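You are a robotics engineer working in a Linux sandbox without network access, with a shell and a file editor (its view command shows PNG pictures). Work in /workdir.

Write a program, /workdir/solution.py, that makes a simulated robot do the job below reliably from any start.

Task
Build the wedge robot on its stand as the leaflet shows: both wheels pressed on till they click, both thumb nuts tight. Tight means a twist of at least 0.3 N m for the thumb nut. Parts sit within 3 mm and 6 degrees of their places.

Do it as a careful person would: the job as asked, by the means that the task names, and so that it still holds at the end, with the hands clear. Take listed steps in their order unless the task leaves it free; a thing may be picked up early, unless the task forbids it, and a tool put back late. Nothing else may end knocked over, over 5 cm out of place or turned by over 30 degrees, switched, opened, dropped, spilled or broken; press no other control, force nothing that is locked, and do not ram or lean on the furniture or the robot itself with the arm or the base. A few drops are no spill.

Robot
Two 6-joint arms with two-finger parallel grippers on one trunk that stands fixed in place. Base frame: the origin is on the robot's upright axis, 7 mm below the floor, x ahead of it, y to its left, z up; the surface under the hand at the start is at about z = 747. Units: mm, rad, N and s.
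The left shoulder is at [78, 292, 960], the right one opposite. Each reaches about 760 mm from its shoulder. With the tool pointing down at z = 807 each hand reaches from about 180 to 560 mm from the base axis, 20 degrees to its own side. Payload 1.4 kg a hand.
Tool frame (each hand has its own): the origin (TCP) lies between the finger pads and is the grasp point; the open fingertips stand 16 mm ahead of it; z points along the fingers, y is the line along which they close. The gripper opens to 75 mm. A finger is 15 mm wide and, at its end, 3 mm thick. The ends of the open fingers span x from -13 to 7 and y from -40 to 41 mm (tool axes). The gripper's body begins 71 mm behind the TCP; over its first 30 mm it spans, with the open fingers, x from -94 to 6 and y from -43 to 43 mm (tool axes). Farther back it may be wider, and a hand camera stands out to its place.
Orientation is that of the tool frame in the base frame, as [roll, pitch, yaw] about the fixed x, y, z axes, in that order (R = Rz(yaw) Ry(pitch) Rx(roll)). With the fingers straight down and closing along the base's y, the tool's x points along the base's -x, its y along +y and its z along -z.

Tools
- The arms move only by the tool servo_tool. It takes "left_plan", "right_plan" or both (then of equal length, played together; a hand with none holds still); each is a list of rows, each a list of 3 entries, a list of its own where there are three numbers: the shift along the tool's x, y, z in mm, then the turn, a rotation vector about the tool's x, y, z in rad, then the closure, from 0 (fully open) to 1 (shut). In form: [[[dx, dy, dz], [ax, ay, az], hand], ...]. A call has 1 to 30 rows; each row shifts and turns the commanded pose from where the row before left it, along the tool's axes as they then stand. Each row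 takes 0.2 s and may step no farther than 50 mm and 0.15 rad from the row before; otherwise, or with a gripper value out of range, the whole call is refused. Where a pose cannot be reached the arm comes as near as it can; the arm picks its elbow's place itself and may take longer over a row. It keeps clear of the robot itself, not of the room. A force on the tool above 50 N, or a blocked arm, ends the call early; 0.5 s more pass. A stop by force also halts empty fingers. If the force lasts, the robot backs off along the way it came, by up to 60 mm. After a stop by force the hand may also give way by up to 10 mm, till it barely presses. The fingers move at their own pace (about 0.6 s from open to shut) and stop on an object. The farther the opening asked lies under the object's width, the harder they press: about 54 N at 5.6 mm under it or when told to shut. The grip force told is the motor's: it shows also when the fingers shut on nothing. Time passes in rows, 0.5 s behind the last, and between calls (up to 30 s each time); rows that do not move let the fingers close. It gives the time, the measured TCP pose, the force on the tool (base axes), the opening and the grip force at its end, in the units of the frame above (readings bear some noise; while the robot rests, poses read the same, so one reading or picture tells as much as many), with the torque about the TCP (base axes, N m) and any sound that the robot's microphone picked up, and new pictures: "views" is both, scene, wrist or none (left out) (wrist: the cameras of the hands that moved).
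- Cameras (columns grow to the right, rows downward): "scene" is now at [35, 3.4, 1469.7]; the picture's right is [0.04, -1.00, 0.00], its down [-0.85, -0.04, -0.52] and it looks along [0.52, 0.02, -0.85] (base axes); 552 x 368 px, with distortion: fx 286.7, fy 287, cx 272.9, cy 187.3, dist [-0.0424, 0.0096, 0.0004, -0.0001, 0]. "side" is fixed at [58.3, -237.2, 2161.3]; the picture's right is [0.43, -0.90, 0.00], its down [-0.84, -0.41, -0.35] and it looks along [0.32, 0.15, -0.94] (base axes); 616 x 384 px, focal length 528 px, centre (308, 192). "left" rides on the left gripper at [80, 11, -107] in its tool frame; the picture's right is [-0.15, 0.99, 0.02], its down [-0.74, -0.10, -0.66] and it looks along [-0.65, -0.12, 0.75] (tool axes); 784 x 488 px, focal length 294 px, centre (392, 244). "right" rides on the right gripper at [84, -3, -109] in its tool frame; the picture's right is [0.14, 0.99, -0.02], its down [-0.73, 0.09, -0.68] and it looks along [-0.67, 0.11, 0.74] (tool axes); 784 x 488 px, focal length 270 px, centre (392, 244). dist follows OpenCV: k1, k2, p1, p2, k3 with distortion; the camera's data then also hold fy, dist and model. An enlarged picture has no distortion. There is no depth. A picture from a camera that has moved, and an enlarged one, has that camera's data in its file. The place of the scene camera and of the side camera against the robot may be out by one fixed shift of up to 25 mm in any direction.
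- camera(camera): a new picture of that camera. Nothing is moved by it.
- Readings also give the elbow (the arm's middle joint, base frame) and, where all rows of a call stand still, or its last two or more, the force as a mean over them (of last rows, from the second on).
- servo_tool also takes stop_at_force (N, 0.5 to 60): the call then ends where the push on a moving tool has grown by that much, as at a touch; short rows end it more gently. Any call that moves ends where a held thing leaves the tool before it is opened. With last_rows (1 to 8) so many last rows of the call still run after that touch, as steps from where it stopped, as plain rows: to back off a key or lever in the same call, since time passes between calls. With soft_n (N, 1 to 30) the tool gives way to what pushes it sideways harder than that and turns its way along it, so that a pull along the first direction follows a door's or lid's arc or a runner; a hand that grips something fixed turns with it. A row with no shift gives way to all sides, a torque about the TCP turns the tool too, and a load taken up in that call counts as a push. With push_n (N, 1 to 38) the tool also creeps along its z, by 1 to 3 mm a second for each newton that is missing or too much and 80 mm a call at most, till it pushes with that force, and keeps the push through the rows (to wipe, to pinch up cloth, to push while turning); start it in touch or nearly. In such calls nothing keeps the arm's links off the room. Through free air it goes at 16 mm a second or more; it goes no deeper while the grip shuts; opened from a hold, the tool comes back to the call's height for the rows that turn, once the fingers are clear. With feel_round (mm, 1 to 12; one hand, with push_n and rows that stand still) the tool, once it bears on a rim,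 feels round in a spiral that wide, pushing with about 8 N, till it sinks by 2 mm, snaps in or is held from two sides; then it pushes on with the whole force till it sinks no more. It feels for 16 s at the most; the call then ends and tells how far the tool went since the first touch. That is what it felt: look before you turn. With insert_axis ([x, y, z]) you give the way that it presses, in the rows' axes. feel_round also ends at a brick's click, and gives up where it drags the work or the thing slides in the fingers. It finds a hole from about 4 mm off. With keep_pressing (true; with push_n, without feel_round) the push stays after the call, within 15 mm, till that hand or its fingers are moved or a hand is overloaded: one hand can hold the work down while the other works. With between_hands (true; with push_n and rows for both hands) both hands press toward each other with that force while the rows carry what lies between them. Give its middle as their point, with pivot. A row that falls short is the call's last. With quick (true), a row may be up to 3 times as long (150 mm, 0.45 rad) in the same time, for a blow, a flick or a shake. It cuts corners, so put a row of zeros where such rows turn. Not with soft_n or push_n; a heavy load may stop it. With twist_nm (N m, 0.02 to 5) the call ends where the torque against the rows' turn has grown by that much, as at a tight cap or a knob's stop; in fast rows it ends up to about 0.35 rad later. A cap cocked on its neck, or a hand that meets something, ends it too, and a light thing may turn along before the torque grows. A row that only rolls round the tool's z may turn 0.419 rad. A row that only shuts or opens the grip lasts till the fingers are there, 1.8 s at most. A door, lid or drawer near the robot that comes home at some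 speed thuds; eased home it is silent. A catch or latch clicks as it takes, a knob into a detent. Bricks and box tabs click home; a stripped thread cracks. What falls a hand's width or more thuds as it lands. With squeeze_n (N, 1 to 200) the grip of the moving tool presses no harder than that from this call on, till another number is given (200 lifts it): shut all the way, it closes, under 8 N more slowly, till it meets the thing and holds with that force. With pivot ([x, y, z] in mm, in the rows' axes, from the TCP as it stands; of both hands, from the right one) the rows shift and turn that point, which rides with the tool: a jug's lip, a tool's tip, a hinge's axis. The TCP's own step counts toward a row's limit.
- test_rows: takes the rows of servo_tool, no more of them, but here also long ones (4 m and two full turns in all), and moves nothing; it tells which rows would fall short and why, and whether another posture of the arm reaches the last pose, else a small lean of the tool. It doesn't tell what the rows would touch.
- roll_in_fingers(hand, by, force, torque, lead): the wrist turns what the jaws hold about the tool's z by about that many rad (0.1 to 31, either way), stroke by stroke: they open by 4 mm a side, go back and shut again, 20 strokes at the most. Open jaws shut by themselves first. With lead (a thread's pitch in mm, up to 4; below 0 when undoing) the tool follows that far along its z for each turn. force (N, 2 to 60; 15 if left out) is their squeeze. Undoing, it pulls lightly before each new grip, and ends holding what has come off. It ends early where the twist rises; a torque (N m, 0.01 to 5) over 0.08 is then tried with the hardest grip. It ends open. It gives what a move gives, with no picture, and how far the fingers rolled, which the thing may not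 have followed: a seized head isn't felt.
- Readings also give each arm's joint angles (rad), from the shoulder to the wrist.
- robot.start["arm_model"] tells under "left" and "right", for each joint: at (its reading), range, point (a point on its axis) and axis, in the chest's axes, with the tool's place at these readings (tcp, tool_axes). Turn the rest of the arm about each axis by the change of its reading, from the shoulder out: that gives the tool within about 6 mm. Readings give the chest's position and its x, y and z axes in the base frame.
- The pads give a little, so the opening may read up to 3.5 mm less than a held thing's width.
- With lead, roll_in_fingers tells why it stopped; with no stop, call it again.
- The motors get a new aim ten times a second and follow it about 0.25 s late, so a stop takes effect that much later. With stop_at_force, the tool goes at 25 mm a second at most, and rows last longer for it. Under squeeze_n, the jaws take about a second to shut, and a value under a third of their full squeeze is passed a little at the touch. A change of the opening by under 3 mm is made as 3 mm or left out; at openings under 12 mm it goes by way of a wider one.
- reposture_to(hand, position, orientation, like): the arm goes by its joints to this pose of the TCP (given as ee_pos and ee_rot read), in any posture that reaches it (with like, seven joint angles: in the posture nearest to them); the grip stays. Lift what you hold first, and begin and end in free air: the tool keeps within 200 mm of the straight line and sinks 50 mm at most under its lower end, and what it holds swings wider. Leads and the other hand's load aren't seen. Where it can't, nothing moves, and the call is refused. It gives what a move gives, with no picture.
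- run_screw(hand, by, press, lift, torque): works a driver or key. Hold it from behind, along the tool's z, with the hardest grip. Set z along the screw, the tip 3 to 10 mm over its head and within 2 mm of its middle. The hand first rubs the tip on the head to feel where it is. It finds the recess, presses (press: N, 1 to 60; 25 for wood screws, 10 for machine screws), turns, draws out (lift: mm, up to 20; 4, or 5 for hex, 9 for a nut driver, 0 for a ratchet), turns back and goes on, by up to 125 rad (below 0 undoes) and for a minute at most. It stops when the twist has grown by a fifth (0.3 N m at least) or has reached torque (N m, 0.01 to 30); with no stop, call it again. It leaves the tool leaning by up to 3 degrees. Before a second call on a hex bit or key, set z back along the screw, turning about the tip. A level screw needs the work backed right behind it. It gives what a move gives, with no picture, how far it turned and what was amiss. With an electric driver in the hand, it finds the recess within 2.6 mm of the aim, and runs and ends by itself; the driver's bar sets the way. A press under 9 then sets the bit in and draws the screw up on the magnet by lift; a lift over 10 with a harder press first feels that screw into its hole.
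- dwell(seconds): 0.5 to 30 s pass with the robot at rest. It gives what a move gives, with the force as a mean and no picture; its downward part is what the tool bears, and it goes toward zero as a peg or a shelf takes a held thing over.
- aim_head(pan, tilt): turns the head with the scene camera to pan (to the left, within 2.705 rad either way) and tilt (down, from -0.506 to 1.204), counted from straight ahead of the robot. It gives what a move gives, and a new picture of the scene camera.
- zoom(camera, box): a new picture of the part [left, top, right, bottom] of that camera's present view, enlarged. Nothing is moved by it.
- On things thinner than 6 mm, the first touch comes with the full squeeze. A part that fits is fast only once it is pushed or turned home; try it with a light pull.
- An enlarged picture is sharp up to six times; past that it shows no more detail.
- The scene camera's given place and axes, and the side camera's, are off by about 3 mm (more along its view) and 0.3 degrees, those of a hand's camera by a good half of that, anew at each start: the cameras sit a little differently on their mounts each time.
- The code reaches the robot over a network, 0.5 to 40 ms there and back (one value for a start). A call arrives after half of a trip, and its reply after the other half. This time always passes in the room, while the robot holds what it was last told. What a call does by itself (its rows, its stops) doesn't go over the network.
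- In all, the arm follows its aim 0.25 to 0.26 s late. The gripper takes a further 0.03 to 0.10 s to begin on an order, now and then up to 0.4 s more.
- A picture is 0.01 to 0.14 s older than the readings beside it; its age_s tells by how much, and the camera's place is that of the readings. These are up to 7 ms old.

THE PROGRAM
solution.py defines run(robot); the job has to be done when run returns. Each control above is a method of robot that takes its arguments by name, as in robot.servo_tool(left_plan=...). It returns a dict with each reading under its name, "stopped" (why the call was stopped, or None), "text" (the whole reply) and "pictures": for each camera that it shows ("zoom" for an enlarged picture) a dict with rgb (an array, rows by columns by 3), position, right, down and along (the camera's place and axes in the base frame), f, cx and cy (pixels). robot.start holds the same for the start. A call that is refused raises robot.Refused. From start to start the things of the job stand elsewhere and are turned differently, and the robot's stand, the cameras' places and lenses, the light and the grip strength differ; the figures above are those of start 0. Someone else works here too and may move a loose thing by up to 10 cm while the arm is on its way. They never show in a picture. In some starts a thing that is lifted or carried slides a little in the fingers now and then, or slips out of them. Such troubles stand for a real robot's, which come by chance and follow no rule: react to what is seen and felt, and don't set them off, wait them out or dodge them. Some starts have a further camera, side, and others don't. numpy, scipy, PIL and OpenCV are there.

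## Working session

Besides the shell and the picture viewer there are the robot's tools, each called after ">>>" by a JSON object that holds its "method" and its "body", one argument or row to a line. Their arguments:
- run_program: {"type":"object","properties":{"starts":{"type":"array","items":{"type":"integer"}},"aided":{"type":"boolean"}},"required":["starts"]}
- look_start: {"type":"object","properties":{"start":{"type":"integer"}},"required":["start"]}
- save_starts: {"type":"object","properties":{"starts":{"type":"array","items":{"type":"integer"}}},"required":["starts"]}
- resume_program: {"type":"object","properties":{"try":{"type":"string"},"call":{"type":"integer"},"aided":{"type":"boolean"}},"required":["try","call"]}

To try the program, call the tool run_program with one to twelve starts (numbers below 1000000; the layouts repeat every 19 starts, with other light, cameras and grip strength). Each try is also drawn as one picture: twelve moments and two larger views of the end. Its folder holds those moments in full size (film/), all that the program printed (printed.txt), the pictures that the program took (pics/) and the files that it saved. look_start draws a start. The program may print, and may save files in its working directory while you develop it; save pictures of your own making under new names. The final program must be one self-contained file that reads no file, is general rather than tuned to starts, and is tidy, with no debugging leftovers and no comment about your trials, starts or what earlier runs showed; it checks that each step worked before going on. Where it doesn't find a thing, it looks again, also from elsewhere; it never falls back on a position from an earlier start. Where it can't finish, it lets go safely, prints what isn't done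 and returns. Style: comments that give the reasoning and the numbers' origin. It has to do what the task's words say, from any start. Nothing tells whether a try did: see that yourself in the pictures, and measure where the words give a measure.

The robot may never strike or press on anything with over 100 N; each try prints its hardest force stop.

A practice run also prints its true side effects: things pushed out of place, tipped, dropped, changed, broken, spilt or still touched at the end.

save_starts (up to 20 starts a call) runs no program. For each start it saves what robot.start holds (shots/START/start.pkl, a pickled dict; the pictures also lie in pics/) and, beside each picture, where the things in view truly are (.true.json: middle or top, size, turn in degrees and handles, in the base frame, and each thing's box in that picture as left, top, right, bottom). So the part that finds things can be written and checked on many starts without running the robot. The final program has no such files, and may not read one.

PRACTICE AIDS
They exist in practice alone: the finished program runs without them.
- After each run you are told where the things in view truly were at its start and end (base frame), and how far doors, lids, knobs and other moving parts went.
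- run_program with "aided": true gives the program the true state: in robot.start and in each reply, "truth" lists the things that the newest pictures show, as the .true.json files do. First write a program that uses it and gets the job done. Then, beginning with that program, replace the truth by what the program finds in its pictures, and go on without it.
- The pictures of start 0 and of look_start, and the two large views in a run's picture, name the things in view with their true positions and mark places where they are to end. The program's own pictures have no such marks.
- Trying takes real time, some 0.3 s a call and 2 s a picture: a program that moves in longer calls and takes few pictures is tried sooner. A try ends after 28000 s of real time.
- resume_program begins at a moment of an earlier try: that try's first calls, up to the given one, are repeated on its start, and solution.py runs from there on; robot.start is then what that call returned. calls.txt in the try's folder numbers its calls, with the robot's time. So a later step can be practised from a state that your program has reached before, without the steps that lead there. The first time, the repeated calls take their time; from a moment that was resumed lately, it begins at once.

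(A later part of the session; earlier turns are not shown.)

```bash
cd /workdir && cat src/n_job.py src/m_fast.py src/l_build.py
```

```text
# ---------------------------------------------------------------- the job

class Builder:
    def __init__(self, bench):
        self.bench = bench
        self.fetcher = Fetcher(bench)
        self.placer = Placer(bench, self.fetcher)
        self.fastener = Fastener(bench, self.fetcher.router, self.placer)

    def open_seats(self):
        return [(kind, seat) for kind in self.bench.kinds for seat in kind.seats
                if not any(part.seat is seat and part.done for part in self.bench.parts)]

    def place(self, kind, seat):
        """A part of this kind in this seat, perhaps from an earlier attempt, and the arm that looks at it."""
        bench = self.bench
        for part in bench.parts:
            if part.seat is seat or part.kind is kind and kind.started(inv(bench.place @ seat) @ part.T):
                return bench.visit(part.middle), part
        self.fetcher.clear_way(kind, bench.place @ seat)
        arm, goal = self.fetcher.fetch(kind, seat)
        part = arm.held
        self.placer.push_in(arm, goal, self.placer.start(arm, goal))
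        return arm, part

    def mount(self, kind, seat):
        """A part that has started in its seat is never pulled out again, as that would lift the chassis."""
        clicks = self.bench.rig.clicks
        arm, part = self.place(kind, seat)
        seen = self.placer.inspect(arm, part, seat)
        if not kind.started(seen):
            raise Trouble(f'the {kind.name} does not sit in its place')
        part.seat = seat
        arm = self.fastener.finish(part, seen, clicks)
        if arm and not kind.home(self.placer.inspect(arm, part, seat)):
            raise Trouble(f'the {kind.name} stays short of its place')
        self.bench.mounted(part)

    def free_hand(self, arm):
        """After trouble: put back what the hand holds, look for what it has lost, and bring it clear."""
        bench, part = self.bench, arm.held
        if part:
            arm.fingers(0)
        if part and part.seat is not None:
            self.fetcher.let_go(arm)
        elif part and arm.width > 5:
            out = (arm.tool @ arm.hold)[:3, :3] @ part.kind.out if part.kind.name == 'wheel' else EZ
            arm.ease()
            arm.glide(shift(*(20 * out)) @ arm.tool)
            self.fetcher.set_down(arm, arm.source)
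        elif part:
            arm.held = None
            bench.parts.remove(part)
            bench.travel(arm, bench.raised(arm, shift(0, 0, 20) @ arm.tool))
            arm.fingers(OPENING)
            self.fetcher.finder.from_hand(arm, [part.kind])
        elif not bench.parked(arm):
            arm.withdraw(arm.width + 10)

    def free_hands(self):
        for arm in self.bench.rig.arms:
            for _ in range(3):
                try:
                    self.free_hand(arm)
                    break
                except Trouble as trouble:
                    print(trouble)

    def insist(self, step, *arguments):
        """Try a step afresh after each trouble; tells whether it worked in the end."""
        for _ in range(7):
            try:
                step(*arguments)
                return True
            except Trouble as trouble:
                print(trouble)
                self.free_hands()
        return False

    def build(self):
        """The leaflet's steps, each only once those before it are done."""
        self.insist(self.fetcher.finder.search, self.bench.kinds)
        if all(self.insist(self.mount, *job) for job in self.open_seats()):
            self.insist(self.fastener.centre, *(part for part in self.bench.parts if part.kind.name == 'plate'))
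        self.insist(self.bench.park)


def survey(rig):
    for arm in rig.arms:
        arm.swing_to(park_pose(arm))
    rig.aim_head(0, 1.05)
    calibration = Calibration(rig, find_chassis(rig))
    calibration.run()
    return Bench(rig, calibration.scale, calibration.place)


def run(robot):
    try:
        builder = Builder(survey(Rig(robot)))
    except Trouble as trouble:
        print(f'Nothing is built: {trouble}.')
        return
    builder.build()
    left = [kind.name for kind, _ in builder.open_seats()]
    print(f"Not done: {', '.join(left)}." if left else 'The wedge robot is built.')


# --------------------------------------------------- making the parts fast

# The task asks for 0.3 N m. A reading is good to 0.1, and the thread bears over 1.
TWIST = .58
LOBE = 60 * DEG


def arc(start, end):
    """Angles for rows that turn no faster than the soft wrist follows."""
    return np.r_[np.linspace(start, end, int(abs(end - start) / .13) + 2)[1:], end]


class Fastener:
    """Works on parts that are already on the chassis."""

    def __init__(self, bench, router, placer):
        self.bench, self.router, self.placer = bench, router, placer
        self.board = bench.board
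        self.origin = self.on_board()

    def finish(self, part, seen, clicks):
        """Do what a part that was seen at this pose in its seat still needs; returns the arm that did it, if any."""
        kind = part.kind
        if kind.name == 'nut':
            return self.tighten(part)
        if kind.name == 'wheel':
            return self.snap(part, clicks)
        if kind.name in ('ramp', 'plate'):
            return None if kind.home(seen) else self.wiggle(part)
        return None if kind.home(seen) and kind.misfit(seen)[0] < 1.2 else self.press(part)

    def approach(self, part, grips, spare=12):
        """Bring a hand down to a seated part in the best of these grips, open by so much more than it needs."""
        bench = self.bench
        holds = self.router.holds(part, bench.place @ part.seat, [spare], grips)
        if not holds:
            raise Trouble(f'there is no room for a hand at the mounted {part.kind.name}')
        arm, grip = min(holds, key=lambda key: holds[key][0] + key[1].cost + bench.parked(key[0]))
        bench.park(arm)
        arm.closure = 1 - holds[arm, grip][2] / OPENING

        def tool(height):
            return bench.place @ part.seat @ shift(0, 0, height) @ grip.T

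        bench.travel(arm, tool(32))
        self.placer.inspect(arm, part, part.seat)
        arm.settle(tool(28))
        arm.glide(tool(0), step=4)
        arm.nudge(tool(0))
        if arm.tool[2, 3] > tool(5)[2, 3]:
            raise Trouble(f'the fingers came down on the {part.kind.name}')
        return arm

    def press(self, part):
        """The pockets grip their parts with a few newtons: push one that stands proud home with the fingertips."""
        spot = (-13 * (part.kind.name == 'motor'), 0, part.shape.corners[:, 2].max() + 6)
        arm = self.approach(part, grips_from_above(spot, 0, [0, 180]), 0)
        down = arm.aim_for(shift(0, 0, -7) @ arm.true_from(arm.aim))
        arm.send(straight(arm.aim, down, 2) + [arm.pressing(down, -force * EZ, 16 * EZ) for force in range(0, 21, 2)])
        arm.withdraw(0)
        arm.fingers(OPENING)
        return arm

    def wiggle(self, part):
        """Work a part that has stuck on its studs down by its handle."""
        arm = self.approach(part, part.kind.grips)
        arm.fingers(0)
        seat = self.bench.place @ part.seat
        T = min((part.T @ t for t in part.kind.turns), key=lambda T: angle_of(inv(seat) @ T))
        arm.held, arm.hold = part, inv(arm.tool) @ T
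        self.placer.push_in(arm, part.seat, (inv(seat) @ T)[2, 3])
        return arm

    def snap(self, wheel, clicks):
        """A wheel clicks at up to 30 N, but the board slides at 6: so squeeze it against its motor's far end."""
        bench, scale = self.bench, self.bench.scale
        arm = self.approach(wheel, grips_from_above((-25 * scale, 0, 0), 69 * scale, [90, 270]))
        arm.fingers(0)
        # Sliding the wheel on may have raised the motor in its pocket.
        arm.send([arm.pressing(arm.aim, -force * EZ, 10 * EZ) for force in (0, 2, 4, 6, 8, 8, 8)])
        span = arm.width / scale
        arm.withdraw(OPENING)
        # Over motor and wheel the fingers read 68.7 mm before the click and 67.2 after it.
        if bench.rig.clicks == clicks and not 66 < span < 67.7:
            raise Trouble('the wheel did not click')
        return arm

    def stroke_range(self, nut):
        """The arm and grip that turn a nut by most lobes at a time, and the lowest and highest yaw for them."""
        bench, options = self.bench, []
        for arm, grip in product(bench.rig.arms, nut.kind.grips):
            tools = [bench.place @ nut.seat @ turn(0, 0, yaw * DEG) @ grip.T for yaw in range(0, 360, 10)]
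            free = [arm.room(T) > .04 and (bench.crowding(T, grip.width + 12, nut) or np.inf) < 3 for T in tools]
            for low in range(36):
                count = (2 * free + [False])[low:].index(False)
                if count > 7 and not free[low - 1]:
                    lobes = min((count - 2) // 6, 3)
                    spare = (count - 1) * 10 * DEG - lobes * LOBE
                    options.append((lobes + spare / 3 - .15 * grip.cost, arm, grip,
                                    (low * 10 - 5) * DEG + spare / 2, (low + count - 1) * 10 * DEG))
        if not options:
            raise Trouble('no hand has room to turn the nut')
        return max(options, key=lambda option: option[0])[1:]

    def tighten(self, nut):
        """The wrist's own roll would swing the fingers round, so each stroke turns the hand about the stud."""
        bench, seat = self.bench, nut.seat
        arm, grip, low, high = self.stroke_range(nut)
        seen = inv(bench.place @ seat) @ nut.T

        def tool(yaw, lift=0):
            return bench.place @ seat @ shift(0, 0, seen[2, 3] + lift) @ turn(0, 0, yaw) @ grip.T

        def flats():
            return high - (high - heading(seen[:3, 0])) % LOBE

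        bench.park(arm)
        arm.closure = 1 - (grip.width + 12) / OPENING
        bench.travel(arm, tool(flats(), 25))
        first = seen = self.placer.inspect(arm, nut, seat)
        arm.settle(tool(flats(), 20))
        idle, turns = [.05], 0.
        # The thread's pitch is 1 mm, and the nut's height is seen to 2 mm.
        while turns < first[2, 3] - seen[2, 3] + 5:
            yaw = flats()
            arm.glide(tool(yaw))
            arm.nudge(tool(yaw))
            arm.fingers(0)
            if abs(arm.width + 1 - grip.width) > 4.5:
                raise Trouble('the fingers missed the nut')
            # Till the thread has caught, the nut is pressed lightly on it.
            if self.stroke(arm, tool, yaw, low, idle, 2. * (turns < 1.2 and first[2, 3] > 2)):
                arm.withdraw(grip.width + 12)
                return arm
            turns += (yaw - low) / (2 * np.pi)
            arm.ease()
            arm.fingers(grip.width + 12)
            arm.follow([tool(a) for a in arc(low, high - (high - low) % LOBE)])
            seen = self.placer.inspect(arm, nut, seat)
        raise Trouble('the nut turns without going down')

    @staticmethod
    def stroke(arm, tool, yaw, end, idle, press):
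        """Turn from yaw to end unless the nut comes tight; tells whether it did.

        Once it is down, the twist grows by 0.016 N m a degree, so the steps shrink. idle
        collects the readings of the free turning, which are the joints' friction.
        """
        twist, down = 0., False
        while yaw > end:
            angles = arc(yaw, max(end, yaw - (np.interp(twist, (.1, .45), (12, 3)) if down else 45) * DEG))
            aims = [arm.pressing(arm.aim_for(tool(a)), -press * EZ, 10 * EZ) for a in angles]
            yaw = angles[-1]
            stopped = arm.send(aims, **({} if down else dict(twist_nm=.3)))['stopped']
            if stopped:
                yaw += as_six(arm.tool @ inv(tool(yaw)))[5]
            before, twist = twist, arm.torque[2] - max(0, np.median(idle))
            if (before + twist) / 2 > TWIST:
                return True
            down = down or stopped or twist > .12
            if not down:
                idle.append(arm.torque[2])
        return False

    def on_board(self):
        """The chassis's pose on the board, as the head sees both."""
        bench, rig = self.bench, self.bench.rig
        bench.park()
        flat = belief((10, 10, .1), (.001, .001, .03))
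        level = pose(rz(heading(bench.place[:3, 0])), np.r_[bench.place[:2, 3], bench.board_z + 20 * bench.scale])
        chassis = seek(rig.look(apply(level, (0, -15, 15)), 105), bench.assembly,
                       [level @ turn(0, 0, yaw * DEG) for yaw in (-2, 0, 2)], flat, 12, bench.loose(), level=True)
        board = seek(rig.look(self.board[:3, 3], 270), board_shape(bench.scale), [self.board], flat, 12,
                     bench.things() + [(bench.shelf, np.eye(4))], level=True, grain=2)
        if chassis.support < SURE - .1:
            raise Trouble('the head does not see the chassis on its stand')
        # A board that is too like the table to be found is taken to have stayed.
        if board.support > .4:
            self.board = board.T
        return inv(self.board) @ chassis.T

    def centre(self, plate):
        """The stand holds the chassis only from the sides; slide it back to its place by the plate's handle."""
        for _ in range(4):
            drift = (inv(self.origin) @ self.on_board())[1, 3]
            if abs(drift) < 1.2:
                return
            arm = self.approach(plate, plate.kind.grips)
            arm.fingers(0)
            way, start = -np.sign(drift) * self.bench.place[:3, 1], arm.tool
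            for lead in np.arange(abs(drift), abs(drift) + 24, 1.5):
                arm.glide(shift(*(lead * way)) @ start, step=2)
                if (arm.tool - start)[:3, 3] @ way > abs(drift):
                    break
            arm.withdraw(arm.width + 12)
        raise Trouble('the chassis does not come back to its place')


# ------------------------------------------------------ seating the parts

def lock(view, shape, T, others, spin=.012):
    """Fit something that is known to some millimetres, and to spin rad about its z."""
    prior, ray = belief(3, (.012, .012, spin)), unit(apply(T, shape.middle) - view.T[:3, 3])
    found = best_of([fit([view], shape, T, prior, 2.5, others), fit([view], shape, T, prior, 6, others)])
    for span, enough in ((9, .75), (20, SURE)):
        if found.support < enough:
            guesses = [shift(*(ray * farther * span)) @ T for farther in (-.45, 0, .45)]
            found = best_of([found, seek(view, shape, guesses, prior, span, others, grain=.9)])
    return found


class Placer:
    """Brings a held part into its seat."""

    def __init__(self, bench, fetcher):
        self.bench, self.fetcher = bench, fetcher

    def locate(self, view, others, over=None):
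        """The chassis in a view, or None where too little of it shows, as from over the loose plate."""
        if over and over.kind.name == 'plate' and not over.done:
            return None
        found = lock(view, self.bench.assembly, self.bench.place, others)
        # The more edge is in view, the less of it can fit by chance.
        return found.T if found.length > 180 and found.support > .5 + 45 / found.length else None

    def watch(self, arm):
        """The other hand looks from the side, where the held part hides the chassis from its own hand's camera."""
        bench, part = self.bench, arm.held
        other, = (a for a in bench.rig.arms if a is not arm)
        middle = apply(bench.place, 25 * EZ)
        if bench.parked(other):
            busy = apply(arm.tool, hand_points(round(arm.width)))
            options = []
            for way, distance, lean in product(range(50, 131, 10), (190, 220, 250), (10, 20)):
                R = rz(other.sign * (way - 180) * DEG) @ TOOL_DOWN
                T = pose(R @ rotv([0, -lean * DEG, 0]), middle + distance * R[:, 0] + 55 * EZ)
                points = apply(T, hand_points(OPENING))
                apart = norm(points[::3, None] - busy[::3], axis=2).min()
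                if other.room(T) > .05 and min(bench.clearance(points)) > 12 and apart > 60:
                    options.append((abs(way - 90) + distance / 2 - lean + bench.behind(points), T))
            if not options:
                return None
            other.closure = 0.
            bench.travel(other, min(options, key=lambda option: option[0])[1])
        view = other.look(middle, 100)
        held = arm.tool @ arm.hold
        seen = lock(view, part.shape, held, bench.things() + [(finger_shape(round(arm.width)), arm.tool)])
        chassis = self.locate(view, bench.loose() + [(part.shape, seen.T)])
        if chassis is None or seen.support < SURE:
            return None
        return held @ inv(seen.T) @ chassis

    def gauge(self, arm, goal):
        """The held part's pose against its goal. Both come from one picture, so the arm's errors drop out."""
        bench, part = self.bench, arm.held
        middle = apply(arm.tool @ arm.hold, part.shape.middle)
        view = arm.look((2 * middle + bench.place[:3, 3]) / 3, max(65, .8 * part.shape.reach))
        self.fetcher.in_hand(arm, view, bench.things())
        chassis = self.locate(view, bench.loose() + [(part.shape, arm.tool @ arm.hold)], part)
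        if chassis is None:
            chassis = self.watch(arm)
        if chassis is not None:
            bench.move_chassis(chassis)
        return inv(bench.place @ goal) @ arm.tool @ arm.hold

    def tool_for(self, arm, goal, offset):
        return self.bench.place @ goal @ shift(*offset) @ inv(arm.hold)

    def stir(self, arm, goal, rows, depths, radii, forces):
        """Press the part toward its seat while the aim circles, as one feels a peg into its hole.

        Depth, radius and force are given at these rows and run evenly between them.
        """
        kind, seat = arm.held.kind, self.bench.place @ goal
        across = np.roll(kind.out, 1)
        point = apply(arm.hold, np.zeros(3) if kind.name == 'ramp' else kind.shape.middle)
        aims = []
        for row in range(rows[-1]):
            depth, radius, force = (np.interp(row, rows, values) for values in (depths, radii, forces))
            offset = depth * kind.out + rotv(row * np.pi / 3 * kind.out) @ across * radius
            # A part that goes on two studs has to find its heading as well.
            twist = .005 * radius * np.sin(.45 * row) * (kind.name in ('ramp', 'plate'))
            aim = arm.aim_for(seat @ shift(*offset) @ turn(0, 0, twist) @ inv(arm.hold))
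            aims.append(arm.pressing(aim, -force * seat[:3, :3] @ kind.out, point))
        arm.send(aims)
        return self.gauge(arm, goal)[:3, 3] @ kind.out

    def start(self, arm, goal):
        """Line the held part up and get it started in its seat; returns how far it has yet to go."""
        bench, kind = self.bench, arm.held.kind
        way = [(kind.entry + 5) * kind.out]
        if kind.name == 'motor':
            # The shaft goes down the wall's slot while the gearbox keeps 5 mm off the wall's top.
            way = [(-5, 0, 30), (-5, 0, 18), (-2, 0, 11)]
        bench.travel(arm, shift(0, 0, 2) @ self.tool_for(arm, goal, way[0] + 8 * kind.out))
        self.gauge(arm, goal)
        # Friction keeps the part some 3 mm inside the aim's circle. The force stays under
        # the 6 N from which the board slides on the table.
        for wide, force in ((3.5, 1.5), (6, 2.5), (7.5, 3), (9, 3.5)):
            seated = self.tool_for(arm, goal, np.zeros(3))
            if arm.room(seated) < -.03 or min(bench.clearance(apply(seated, hand_points(round(arm.width))))) < -1:
                raise Trouble(f'the {kind.name} sits badly in the fingers')
            arm.settle(self.tool_for(arm, goal, way[0]))
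            self.gauge(arm, goal)
            if way[1:]:
                arm.glide(*(self.tool_for(arm, goal, offset) for offset in way), step=3)
            depth = self.stir(arm, goal, (3, 14, 20, 34, 50, 60),
                              (np.dot(way[-1], kind.out),) + tuple(kind.entry - d for d in (0, 2, 3, 4, 5)),
                              (0, 2.5, 2.5, wide, 2, 0), (0, 0, force / 2, force / 2, force, force))
            if depth < kind.entry - 2.5:
                return depth
            arm.glide(*(self.tool_for(arm, goal, offset) for offset in way[::-1]))
        raise Trouble(f'the {kind.name} does not find its seat')

    def push_in(self, arm, goal, depth):
        """A force that meets nothing throws the soft wrist aside, so it is put on only where the part sticks."""
        force = arm.held.kind.force
        for share in () if arm.held.kind.name == 'nut' else (0, .5, 1):
            depth = self.stir(arm, goal, (0, 18, 26, 30), (depth - 3, -2, -1, 0), (2, 2.5, 1, 0),
                              (share * force, share * force, force, force))
            if depth < 3:
                break
        self.fetcher.let_go(arm)

    def inspect(self, arm, part, goal):
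        """The pose of a part against its goal, as this hand sees it after letting go."""
        bench = self.bench
        view = arm.look((2 * part.middle + bench.place[:3, 3]) / 3, max(70, part.shape.reach))
        yaws, spin = (part.kind.yaws(np.eye(4), 20), .2) if part.kind.name == 'nut' else ([0], .012)
        found = best_of(lock(view, part.shape, part.T @ turn(0, 0, yaw), bench.things(part), spin) for yaw in yaws)
        if found.support < SURE:
            raise Trouble(f'the {part.kind.name} is not where it was left')
        chassis = self.locate(view, bench.loose(part) + [(part.shape, found.T)] * (not part.done), part)
        if chassis is not None:
            bench.move_chassis(chassis)
        part.T = found.T
        return inv(bench.place @ goal) @ found.T
```

```bash
cd /workdir && cat src/g_kit.py src/h_bench.py src/i_find.py
```

```text
# --------------------------------------------------------------- the kit

class Grip:
    """The tool's pose in a part's frame, the width between the pads, and how much less it is liked."""

    def __init__(self, T, width, cost):
        self.T, self.width, self.cost = T, width, cost


def grips_from_above(spot, width, yaws, cost=0., leans=range(-30, 51, 5), rest=np.eye(4)):
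    """Grips whose fingertips reach down to a spot; a lean above 0 lowers the camera's side."""
    grips = []
    for yaw, lean in product(yaws, leans):
        R = rz(yaw * DEG) @ TOOL_DOWN @ rotv([0, -lean * DEG, 0])
        # The pads' middle lies 10 mm ahead of the TCP, the tips' corners 16.3 mm, and 7 mm to each side.
        low = min((R @ (x, 0, 16.3))[2] for x in (-7, 7))
        T = inv(rest) @ pose(R, apply(rest, spot) - (*(10 * R[:2, 2]), low))
        grips.append(Grip(T, width, cost + (lean / 20) ** 2))
    return grips


class Kind:
    """A sort of part.

    cue: the colour that gives it away; turns: the turns that leave it the same;
    rests: the ways it can lie, the usual one first; seats: its poses on the chassis;
    out: the direction in which it leaves a seat; entry: how far out it first touches;
    force: the push (N) that seats it.
    """

    def __init__(self, name, shape, cue, turns, rests, grips, seats, entry, force, out=EZ):
        self.name, self.shape, self.cue, self.turns = name, shape, cue, turns
        self.grips, self.seats, self.entry, self.force, self.out = grips, seats, entry, force, out
        self.rests = [np.eye(4)] + rests

    def lying(self, point, yaw, rest):
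        """The pose in which it rests on a level, with its middle over a point of that level."""
        T = turn(0, 0, yaw) @ rest @ shift(*-self.shape.middle)
        return shift(*point) @ shift(0, 0, -apply(T, self.shape.corners)[:, 2].min()) @ T

    def misfit(self, seen):
        """How far out, aside and askew a part is, from its pose against its seat."""
        offset = apply(seen, self.shape.middle) - self.shape.middle
        depth = offset @ self.out
        angle = min(angle_of(seen @ t) for t in self.turns)
        if self.name in ('wheel', 'nut'):
            angle = angle_between(seen[:3, :3] @ self.out, self.out)
        return depth, norm(offset - depth * self.out), angle

    def started(self, seen):
        """Once a part is in, rails or studs hold it within 1 mm, so a few more aside are the camera's error."""
        depth, aside, angle = self.misfit(seen)
        return -4 < depth < min(self.entry - 2, 8) and aside < 4.5 and angle < 8 * DEG

    def home(self, seen):
        """Well within the task's 3 mm and 6 degrees."""
        depth, _, angle = self.misfit(seen)
        return self.started(seen) and depth < 2 and angle < 5 * DEG

    def yaws(self, rest, step):
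        """Yaws so many degrees apart, as far as they differ."""
        alike = sum((rest @ t @ inv(rest))[2, 2] > .99 for t in self.turns)
        return np.arange(0, 360 / alike, step) * DEG


def kit(scale):
    """The leaflet's parts in the leaflet's order. Chassis frame: x to the right, y to the motors, z up."""
    def grips(spot, width, *more, **options):
        return grips_from_above(scale * np.array(spot), scale * width, *more, **options)

    def seat(x, y, z, yaw=0):
        return pose(rz(yaw * DEG), scale * np.array([x, y, z]))

    def turns(count, axis=EZ):
        return [turn(*(axis * 2 * np.pi * k / count)) for k in range(count)]

    def box(name, cue, long, wide, high, looks, at):
        middle = (0, 0, high / 2)
        both = [grip for options in ({}, overturned) for grip in grips(middle, 2 * wide, [0, 180], **options)
                + grips(middle, 2 * long, [90, 270], long / 50, **options)]
        return Kind(name, labelled_box(scale, long, wide, high, *looks), cue, turns(2), [on_side, on_end, on_top],
                    both, [at], 7 * scale, 12)

    on_side, on_end, on_top = turn(np.pi / 2, 0, 0), turn(0, np.pi / 2, 0), turn(np.pi, 0, 0)
    overturned = dict(rest=on_top, leans=(40, 45, 50))
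    return [
        Kind('motor', motor_shape(scale), 'odd', turns(4, EX), [inv(on_end)],
             grips((-13, 0, 1.5), 22, [180]) + grips((-16, 0, 1.5), 22, [180], .3) + grips((-13, 0, 1.5), 22, [0], 1),
             [seat(-66.5, 34, 15, 180), seat(66.5, 34, 15)], 8 * scale, 10),
        Kind('wheel', wheel_shape(scale), 'dark', turns(24, EX), [on_end, inv(on_end)],
             grips((0, 0, -9), 48, [0, 180]), [seat(-80.5, 34, 15, 180), seat(80.5, 34, 15)], 12 * scale, 2.5, EX),
        box('receiver', 'green', 14, 12, 19, (1.8, (12.57, 7.34), GREEN), seat(40, -16, 4)),
        box('battery', 'blue', 28, 15, 21, (2.3, (24.9, 9.2), BLUE), seat(-22, -16, 4)),
        Kind('ramp', ramp_shape(scale), 'red', turns(1), [turn(-40 * DEG, 0, 0)],
             grips((0, -41, -12.5), 13.5, [90], leans=range(0, 46, 5))
             + grips((0, -41, -12.5), 13.5, [270], .5, leans=range(-30, 16, 5))
             + grips((0, -20.6, -10.5), 62.2, [0, 180], 1), [seat(0, -63, 28)], 27 * scale, 2.5),
        Kind('plate', plate_shape(scale), 'red', turns(2), [],
             grips((0, 0, 7), 13.3, [0, 180]) + grips((0, 0, 7), 63.4, [90, 270], 4), [seat(0, 0, 28)], 15 * scale, 4),
        Kind('nut', nut_shape(scale), 'blue', turns(6), [on_top, on_side, on_end],
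             grips((0, 0, 4), 27, [0]) + grips((0, 0, 11), 27, [0], **overturned),
             [seat(0, -63, 32), seat(0, 63, 32)], 11 * scale, 2),
    ]


class Part:
    """seat: where it was seen to sit; done: it is also fast there; faced: its sides have been told apart."""

    def __init__(self, kind, T):
        self.kind, self.shape, self.T = kind, kind.shape, T
        self.seat, self.done, self.faced = None, False, False
        self.looks = []

    @property
    def middle(self):
        return apply(self.T, self.shape.middle)

# ------------------------------------------------- the bench and the ways

# Half the board's length and width.
BOARD = np.array([390, 165])


def block(xs, ys, zs):
    s = Shape()
    s.solid(corners_of(xs, ys, zs), 0)
    return s.finish()


@lru_cache(None)
def hand_points(opening):
    """Points on the fingers' edges, the palm, the wrist and the camera, in the tool's frame."""
    cuts = np.array([(16.3, -7.2, 0, 3.5), (-10.9, -31, 1.2, 8.2), (-31, -49, 2, 17), (-55, -92, 3, 27)])
    points = []
    for z in np.r_[16.3:-20:-4, -22:-56:-5.5]:
        rear, inner, outer = (np.interp(-z, -cuts[:, 0], cuts[:, k]) for k in (1, 2, 3))
        across = [d * (opening / 2 + y) for d in (1, -1) for y in (inner, outer)]
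        points.append(corners_of((rear, (rear + 6.6) / 2, 6.6), across, [z]))
    points.append(corners_of((-94, -44, 6), (-48, 0, 48), (-71, -101)))
    points += [corners_of([-44 + 38 * np.cos(a)], [38 * np.sin(a)], range(-110, -211, -10))
               for a in np.arange(8) * np.pi / 4]
    points.append(corners_of((66, 110), (-30, 0, 30), (-150, -135, -120, -105)))
    return np.vstack(points)


class Bench:
    """What is known to stand where, and the ways that keep clear of it."""

    def __init__(self, rig, scale, place):
        self.rig, self.scale, self.place = rig, scale, place
        self.kinds = kit(scale)
        self.chassis = self.assembly = chassis_shape(scale)
        self.parts = []
        # The board is 780 x 330 x 9 and carries the chassis 20 above it, 10 behind its middle.
        self.board = place @ shift(0, -10 * scale, -20 * scale)
        self.board_z = self.board[2, 3]
        self.table_z = self.board_z - 9 * scale
        self.fixtures = [(block(*scale * np.array([(-390, 390), (-165, 165), (-60, 0)])), self.board),
                         (block(*scale * np.array([(-78, 78), (-46, -9), (-60, 8)])), place)]
        # The plate that carries the arms, with 8 mm to spare.
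        self.shelf = block((-200, 168), (-408, 408), (0, 901))

    def things(self, *but):
        """Shapes and poses of the chassis and of all parts that are not in a hand."""
        but += tuple(arm.held for arm in self.rig.arms)
        return [(self.chassis, self.place)] + [(p.shape, p.T) for p in self.parts if p not in but]

    def loose(self, *but):
        return self.things(*but, *(part for part in self.parts if part.done))[1:]

    def mounted(self, part):
        """From now on the part counts to the chassis, and helps to find it in pictures."""
        part.done = True
        if part.kind.name != 'nut':
            part.T = self.place @ part.seat
        whole = Shape(self.chassis.step)
        whole.include(self.assembly, np.eye(4))
        # The ramp's nose droops till the plate lies on it, so its edges don't count.
        whole.include(part.shape, inv(self.place) @ part.T, part.kind.name != 'ramp')
        self.assembly = whole.finish()

    def move_chassis(self, T):
        for part in self.parts:
            if part.seat is not None:
                part.T = T @ inv(self.place) @ part.T
        self.place = T

    def ground_at(self, point):
        """The height of what a part there lies on and, at the board's edge, the axis that it may tip about."""
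        local = apply(inv(self.board), point)[:2]
        beyond = np.abs(local) - self.scale * BOARD
        outward = self.board[:3, beyond.argmax()] * np.sign(local[beyond.argmax()])
        brink = np.cross(EZ, outward) if abs(beyond.max()) < 25 else None
        return (self.board_z if beyond.max() < 0 else self.table_z), brink

    def clearance(self, points, *but):
        """The least distance of these points to the chassis and the parts, and to what lies under them."""
        least = 30.
        for shape, T in self.things(*but):
            near = points[norm(points - apply(T, shape.middle), axis=1) < shape.reach + least]
            if len(near):
                least = min(least, shape.gap(apply(inv(T), near)).min())
        return min(least, self.shelf.gap(points).min()), self.over_ground(points)

    def over_ground(self, points):
        gaps = [shape.gap(apply(inv(T), points)).min() for shape, T in self.fixtures]
        return min(*gaps, points[:, 2].min() - self.table_z)

    def behind(self, points):
        """How far these points reach into the space behind the board, where the leaflet leans."""
        local = apply(inv(self.board), points)
        return max(0, (local[:, 1] - 165 * self.scale - .3 * local[:, 2]).max())

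    def outline(self, arm):
        points = hand_points(round(arm.width))
        if arm.held:
            points = np.vstack([points, apply(arm.hold, arm.held.shape.corners)])
        return points

    def raised(self, arm, T):
        """The pose over T at which the hand and its load pass over everything on the bench."""
        points = self.outline(arm)
        # The plate's handle is the highest thing, 49 mm over the chassis's foot; the arm may trail by 15.
        T = shift(0, 0, max(0, self.place[2, 3] + 65 - apply(T, points)[:, 2].min())) @ T
        for _ in range(40):
            outward = unit((T[:3, 3] - arm.foot) * (1, 1, 0))
            if self.shelf.gap(apply(T, points)).min() < 6:
                T = shift(0, 0, 5) @ T
            elif arm.angles(T)[2] < .3:
                T = shift(*(-3 * outward)) @ T
            else:
                break
        return T

    def travel(self, arm, goal, **options):
        """Up, across by the joints, and down to the goal."""
        here = arm.true_from(arm.aim)
        a, b = self.raised(arm, here), self.raised(arm, goal)
        qa, qb = arm.angles(a), arm.angles(b)
        count = int(max(np.abs(qb - qa).max() / .12, norm(b[:3, 3] - a[:3, 3]) / 35)) + 1
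        across = []
        for share in np.arange(1, count + 1) / count:
            T = arm.tool_at(qa + share * (qb - qa))
            T[2, 3] = a[2, 3] + share * (b[2, 3] - a[2, 3])
            across.append(self.raised(arm, T))
        return arm.follow(straight(here, a, 20) + [a] + across + [b] + straight(b, goal, 15) + [goal], **options)

    @staticmethod
    def parked(arm):
        return norm(arm.tool[:3, 3] - park_pose(arm)[:3, 3]) < 50

    def park(self, *but):
        for arm in self.rig.arms:
            if arm not in but and not self.parked(arm):
                self.travel(arm, park_pose(arm))

    def crowding(self, T, opening, *but):
        """How tight it is round the hand at this pose; None where it doesn't fit."""
        points = apply(T, hand_points(round(opening)))
        things, ground = self.clearance(points, *but)
        if things < .5 or ground < 1.5:
            return None
        return 6 / (things + 1) + self.behind(points) / 10

    def visit(self, point, worth=lambda eye: 0):
        """Bring a free hand to where its camera has a close view of this point; returns its arm."""
        options = []
        for arm, yaw, lean, height in product(self.rig.arms, range(0, 360, 20), (-15, 0, 15, 30), (45, 75)):
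            R = rz(yaw * DEG) @ TOOL_DOWN
            T = pose(R @ rotv([0, -lean * DEG, 0]), point + 25 * R[:, 0] + height * EZ)
            points = apply(T, hand_points(OPENING))
            if not arm.held and arm.room(T) > .06 and min(self.clearance(points)) > 12:
                merit = worth((T @ arm.mount)[:3, 3]) - .02 / arm.room(T) - self.behind(points) / 100
                options.append((merit - height / 1000, arm, T))
        if not options:
            raise Trouble('no hand gets a view of it')
        _, arm, T = max(options, key=lambda option: option[0])
        self.park(arm)
        arm.closure = 0.
        self.travel(arm, T)
        return arm


# --------------------------------------------------------- finding parts

# Chance lays up to half of a part's edges on those of other things.
SURE = .6


def face(part, view, scale):
    """Wheels and boxes have the same outline both ways up; the bore and the label tell which way they lie."""
    name, eye = part.kind.name, apply(inv(part.T), view.T[:3, 3])
    toward = unit(eye - part.shape.middle) @ part.kind.out

    def colours(points):
        pixels = view.project(apply(part.T, part.shape.middle + np.array(points)))
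        u, v = np.round(pixels[view.shows(pixels)]).astype(int).T
        return view.blurred(.8)[v, u]

    if name == 'wheel':
        mark, around = (colours([scale * np.array((8 * np.sign(toward), r * np.cos(a), r * np.sin(a)))
                                 for r in radii for a in np.arange(16) * np.pi / 8])[:, :2].mean(1)
                        for radii in ((1, 2, 2.6, 3.2), (8, 10, 12)))
        # The bore shows at under 0.6 of the hub's brightness, the cap on the other side at over 0.85.
        share, limit = 15, .72
    elif name in ('receiver', 'battery'):
        half = np.ptp(part.shape.corners, axis=0) / 2 * (1, 1, np.sign(toward))
        mark, around = (unit(colours(half * corners_of(np.linspace(-.75, .75, 16), ys, [1])))
                        @ (GREEN if name == 'receiver' else BLUE) for ys in ((-.4, -.15, .15, .4), (-.78, .78)))
        # The label is white and black; the case round it has a strong colour.
        share, limit = 40, .45
    else:
        part.faced = True
        return
    part.looks.append(unit(view.T[:3, 3] - part.middle))
    # A flatter look than 22 degrees shows neither, nor does glare that pales the case's colour.
    if abs(toward) > .38 and len(mark) > 55 and len(around) > 20 and np.median(around) > .2:
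        part.faced = True
        if (np.percentile(mark, share) < limit * np.median(around)) == ((toward > 0) == (name == 'wheel')):
            part.T = part.T @ about(part.shape.middle, np.pi * np.roll(part.kind.out, -1))


class Plan:
    """A view redrawn from straight above, one pixel a millimetre, in the board's frame."""

    # The board with a hand's width round it, which is as far as anyone moves a part.
    CORNER, SIZE = np.array([-490, -265]), (980, 510)

    def __init__(self, bench, view):
        self.bench, self.view = bench, view
        cells = np.dstack(np.meshgrid(*map(np.arange, self.SIZE)))
        self.pixels = view.project(self.point(cells)).astype(np.float32)
        self.colour = cv2.GaussianBlur(cv2.remap(view.blurred(.8), self.pixels, None, cv2.INTER_LINEAR,
                                                 borderMode=cv2.BORDER_REFLECT), (0, 0), 1)
        view.cover(corners_of((60, 172), (-410, 410), (880, 893)))
        self.covered = view.covered
        self.cues = {}

    def point(self, cell):
        """The place of a cell, at half a part's height."""
        flat = np.asarray(cell) + self.CORNER
        return apply(self.bench.board, np.concatenate([flat, np.full(flat.shape[:-1] + (1,), 12)], -1))

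    def cue(self, name):
        if name not in self.cues:
            r, g, b = self.colour.transpose(2, 0, 1) / (self.colour.max(2) + 30)
            if name == 'dark':
                # Darker than a shadow, and no wider than a wheel.
                cue = cv2.morphologyEx(np.log(self.colour.max(2) + 30), cv2.MORPH_BLACKHAT, np.ones((61, 61))) - .5
            elif name == 'odd':
                # A shadow dims all colours alike; steel and brass differ in hue from the wood round them.
                around = cv2.medianBlur(self.colour.astype(np.uint8), 91)
                cue = np.ptp(np.log((self.colour + 30) / (around + 30.)), axis=2) - .12
            else:
                cue = {'blue': np.minimum(b - r, 2 * (b - g)), 'green': np.minimum(g - r, 2 * (g - b)),
                       'red': np.minimum(r - g, r - 2 * g + b)}[name] - .04
            self.cues[name] = np.maximum(cue, 0)
        return self.cues[name]

    def open_ground(self, things):
        """1 where the view shows something other than the robot and these things."""
        view = self.view
        view.covered = self.covered.copy()
        for shape, T in things:
            if apply(inv(view.T) @ T, shape.corners)[:, 2].min() > 10:
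                view.cover(apply(T, shape.corners), 4 * view.pixels_per_mm(T[:3, 3]))
        return 1 - cv2.remap(view.covered, self.pixels, None, cv2.INTER_NEAREST, borderValue=1)


class Finder:
    """Colour proposes where a part may lie; its edges in a closer picture decide."""

    def __init__(self, bench):
        self.bench = bench
        self.bare = None
        cells = np.dstack(np.meshgrid(*map(np.arange, Plan.SIZE))) + Plan.CORNER
        # Off the board come the leaflet's pictures, the table's edge and the floor.
        self.likely = np.interp((np.abs(cells) - bench.scale * BOARD).max(2), (10, 50), (1, .2))

    def missing(self, kind):
        return sum(part.kind is kind for part in self.bench.parts) < len(kind.seats)

    def guesses(self, kind, view, point):
        """Sets of poses for a part seen at about this point, the likeliest set first."""
        bench = self.bench
        step = np.clip(400 / kind.shape.reach, 6, 15)

        def lying(rest, level):
            foot = np.r_[view.on_level(view.project(point), level + 12)[:2], level]
            return [kind.lying(foot, yaw, rest) for yaw in kind.yaws(rest, step)]

        def tipped(poses, axes):
            return [about(apply(T, kind.shape.middle), axis) @ T for T in poses for axis in axes]

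        level, brink = bench.ground_at(point)
        yield lying(kind.rests[0], level)
        if brink is not None:
            yield tipped(lying(kind.rests[0], bench.board_z - 4), [brink * angle for angle in (.25, .5, .75)])
        for rest in kind.rests[1:]:
            yield lying(rest, level)

    def identify(self, kind, view, point, things):
        found = Fit(None)
        for guesses in self.guesses(kind, view, point):
            prior = belief((10, 10, 4), (.05, .05, .2), pose(guesses[0][:3, :3].T))
            other = seek(view, kind.shape, guesses, prior, min(kind.shape.reach, 32), things,
                         level=True, grain=np.clip(kind.shape.reach / 30, .9, 2))
            if other.length > 2 * kind.shape.reach and other.merit > found.merit + .05:
                found = other
            if found.support > .8:
                break
        return found

    def add(self, part, view):
        """A picture gives the distance to 1.5 % at worst; the ground under the part gives it better."""
        bench = self.bench
        face(part, view, bench.scale)
        ray = part.middle - view.T[:3, 3]
        farther = -bench.over_ground(apply(part.T, part.shape.corners)) / ray[2]
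        if abs(farther) < .015:
            part.T = shift(*(farther * ray)) @ part.T
        bench.parts.append(part)

    def scan(self, camera, plans, kinds):
        """Add the missing parts of these kinds that the plans show."""
        bench = self.bench
        # The surest colours first, so that the parts they find are out of the way of the vaguer ones.
        for colour in ('red', 'blue', 'green', 'dark', 'odd'):
            likely = self.likely.copy()
            for _ in range(6):
                wanted = [kind for kind in kinds if kind.cue == colour and self.missing(kind)]
                if not wanted:
                    break
                things = bench.things()
                cue = np.max([plan.cue(colour) * plan.open_ground(things + bench.fixtures[1:]) for plan in plans], 0)
                cue = cv2.GaussianBlur(cue * likely, (0, 0), 8)
                u, v = np.unravel_index(cue.argmax(), cue.shape)[::-1]
                if cue.max() < .008:
                    break
                point = plans[0].point((u, v))
                view = camera.look(point, max(kind.shape.reach for kind in wanted) + 30)
                fits = {self.identify(kind, view, point, things): kind for kind in wanted}
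                found = max(fits, key=lambda f: (f.support - SURE) * f.length)
                if found.support > SURE:
                    self.add(Part(fits[found], found.T), view)
                else:
                    cv2.circle(likely, (int(u), int(v)), 28, 0, -1)

    def from_head(self, kinds):
        bench = self.bench
        bench.park()
        plans = [Plan(bench, bench.rig.look(apply(bench.board, (x, y, 10)), 140))
                 for x, y in product((-300, 0, 300), (-110, 90))]
        if self.bare is None:
            marked = np.min([np.where(plan.open_ground([]), plan.cue('odd') + plan.cue('dark'), 1)
                             for plan in plans], axis=0)
            self.bare = cv2.distanceTransform((marked < .12).astype(np.uint8), cv2.DIST_L2, 3)
        self.scan(bench.rig, plans, kinds)

    def bare_round(self, point):
        """How far from this point the first look showed nothing on the board, not even a wheel's chock."""
        u, v = (apply(inv(self.bench.board), point)[:2] - Plan.CORNER).astype(int)
        return self.bare[v, u]

    def from_hand(self, arm, kinds):
        self.scan(arm, [Plan(self.bench, arm.look())], kinds)

    def search(self, kinds):
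        """With the head first; then with the hands, which also see the strip that the robot's shelf hides."""
        bench = self.bench
        if any(map(self.missing, kinds)):
            self.from_head(kinds)
        for (x, y), arm in product(((250, 230), (250, -30), (400, 250), (400, 30)), bench.rig.arms[::-1]):
            if not any(map(self.missing, kinds)):
                break
            bench.park(arm)
            arm.closure = 0.
            bench.travel(arm, pose(rz(-arm.sign * 100 * DEG) @ TOOL_DOWN @ rotv([0, .2, 0]),
                                   (x, arm.sign * y, bench.board_z + (190 if x < 300 else 150))))
            self.from_hand(arm, kinds)
```

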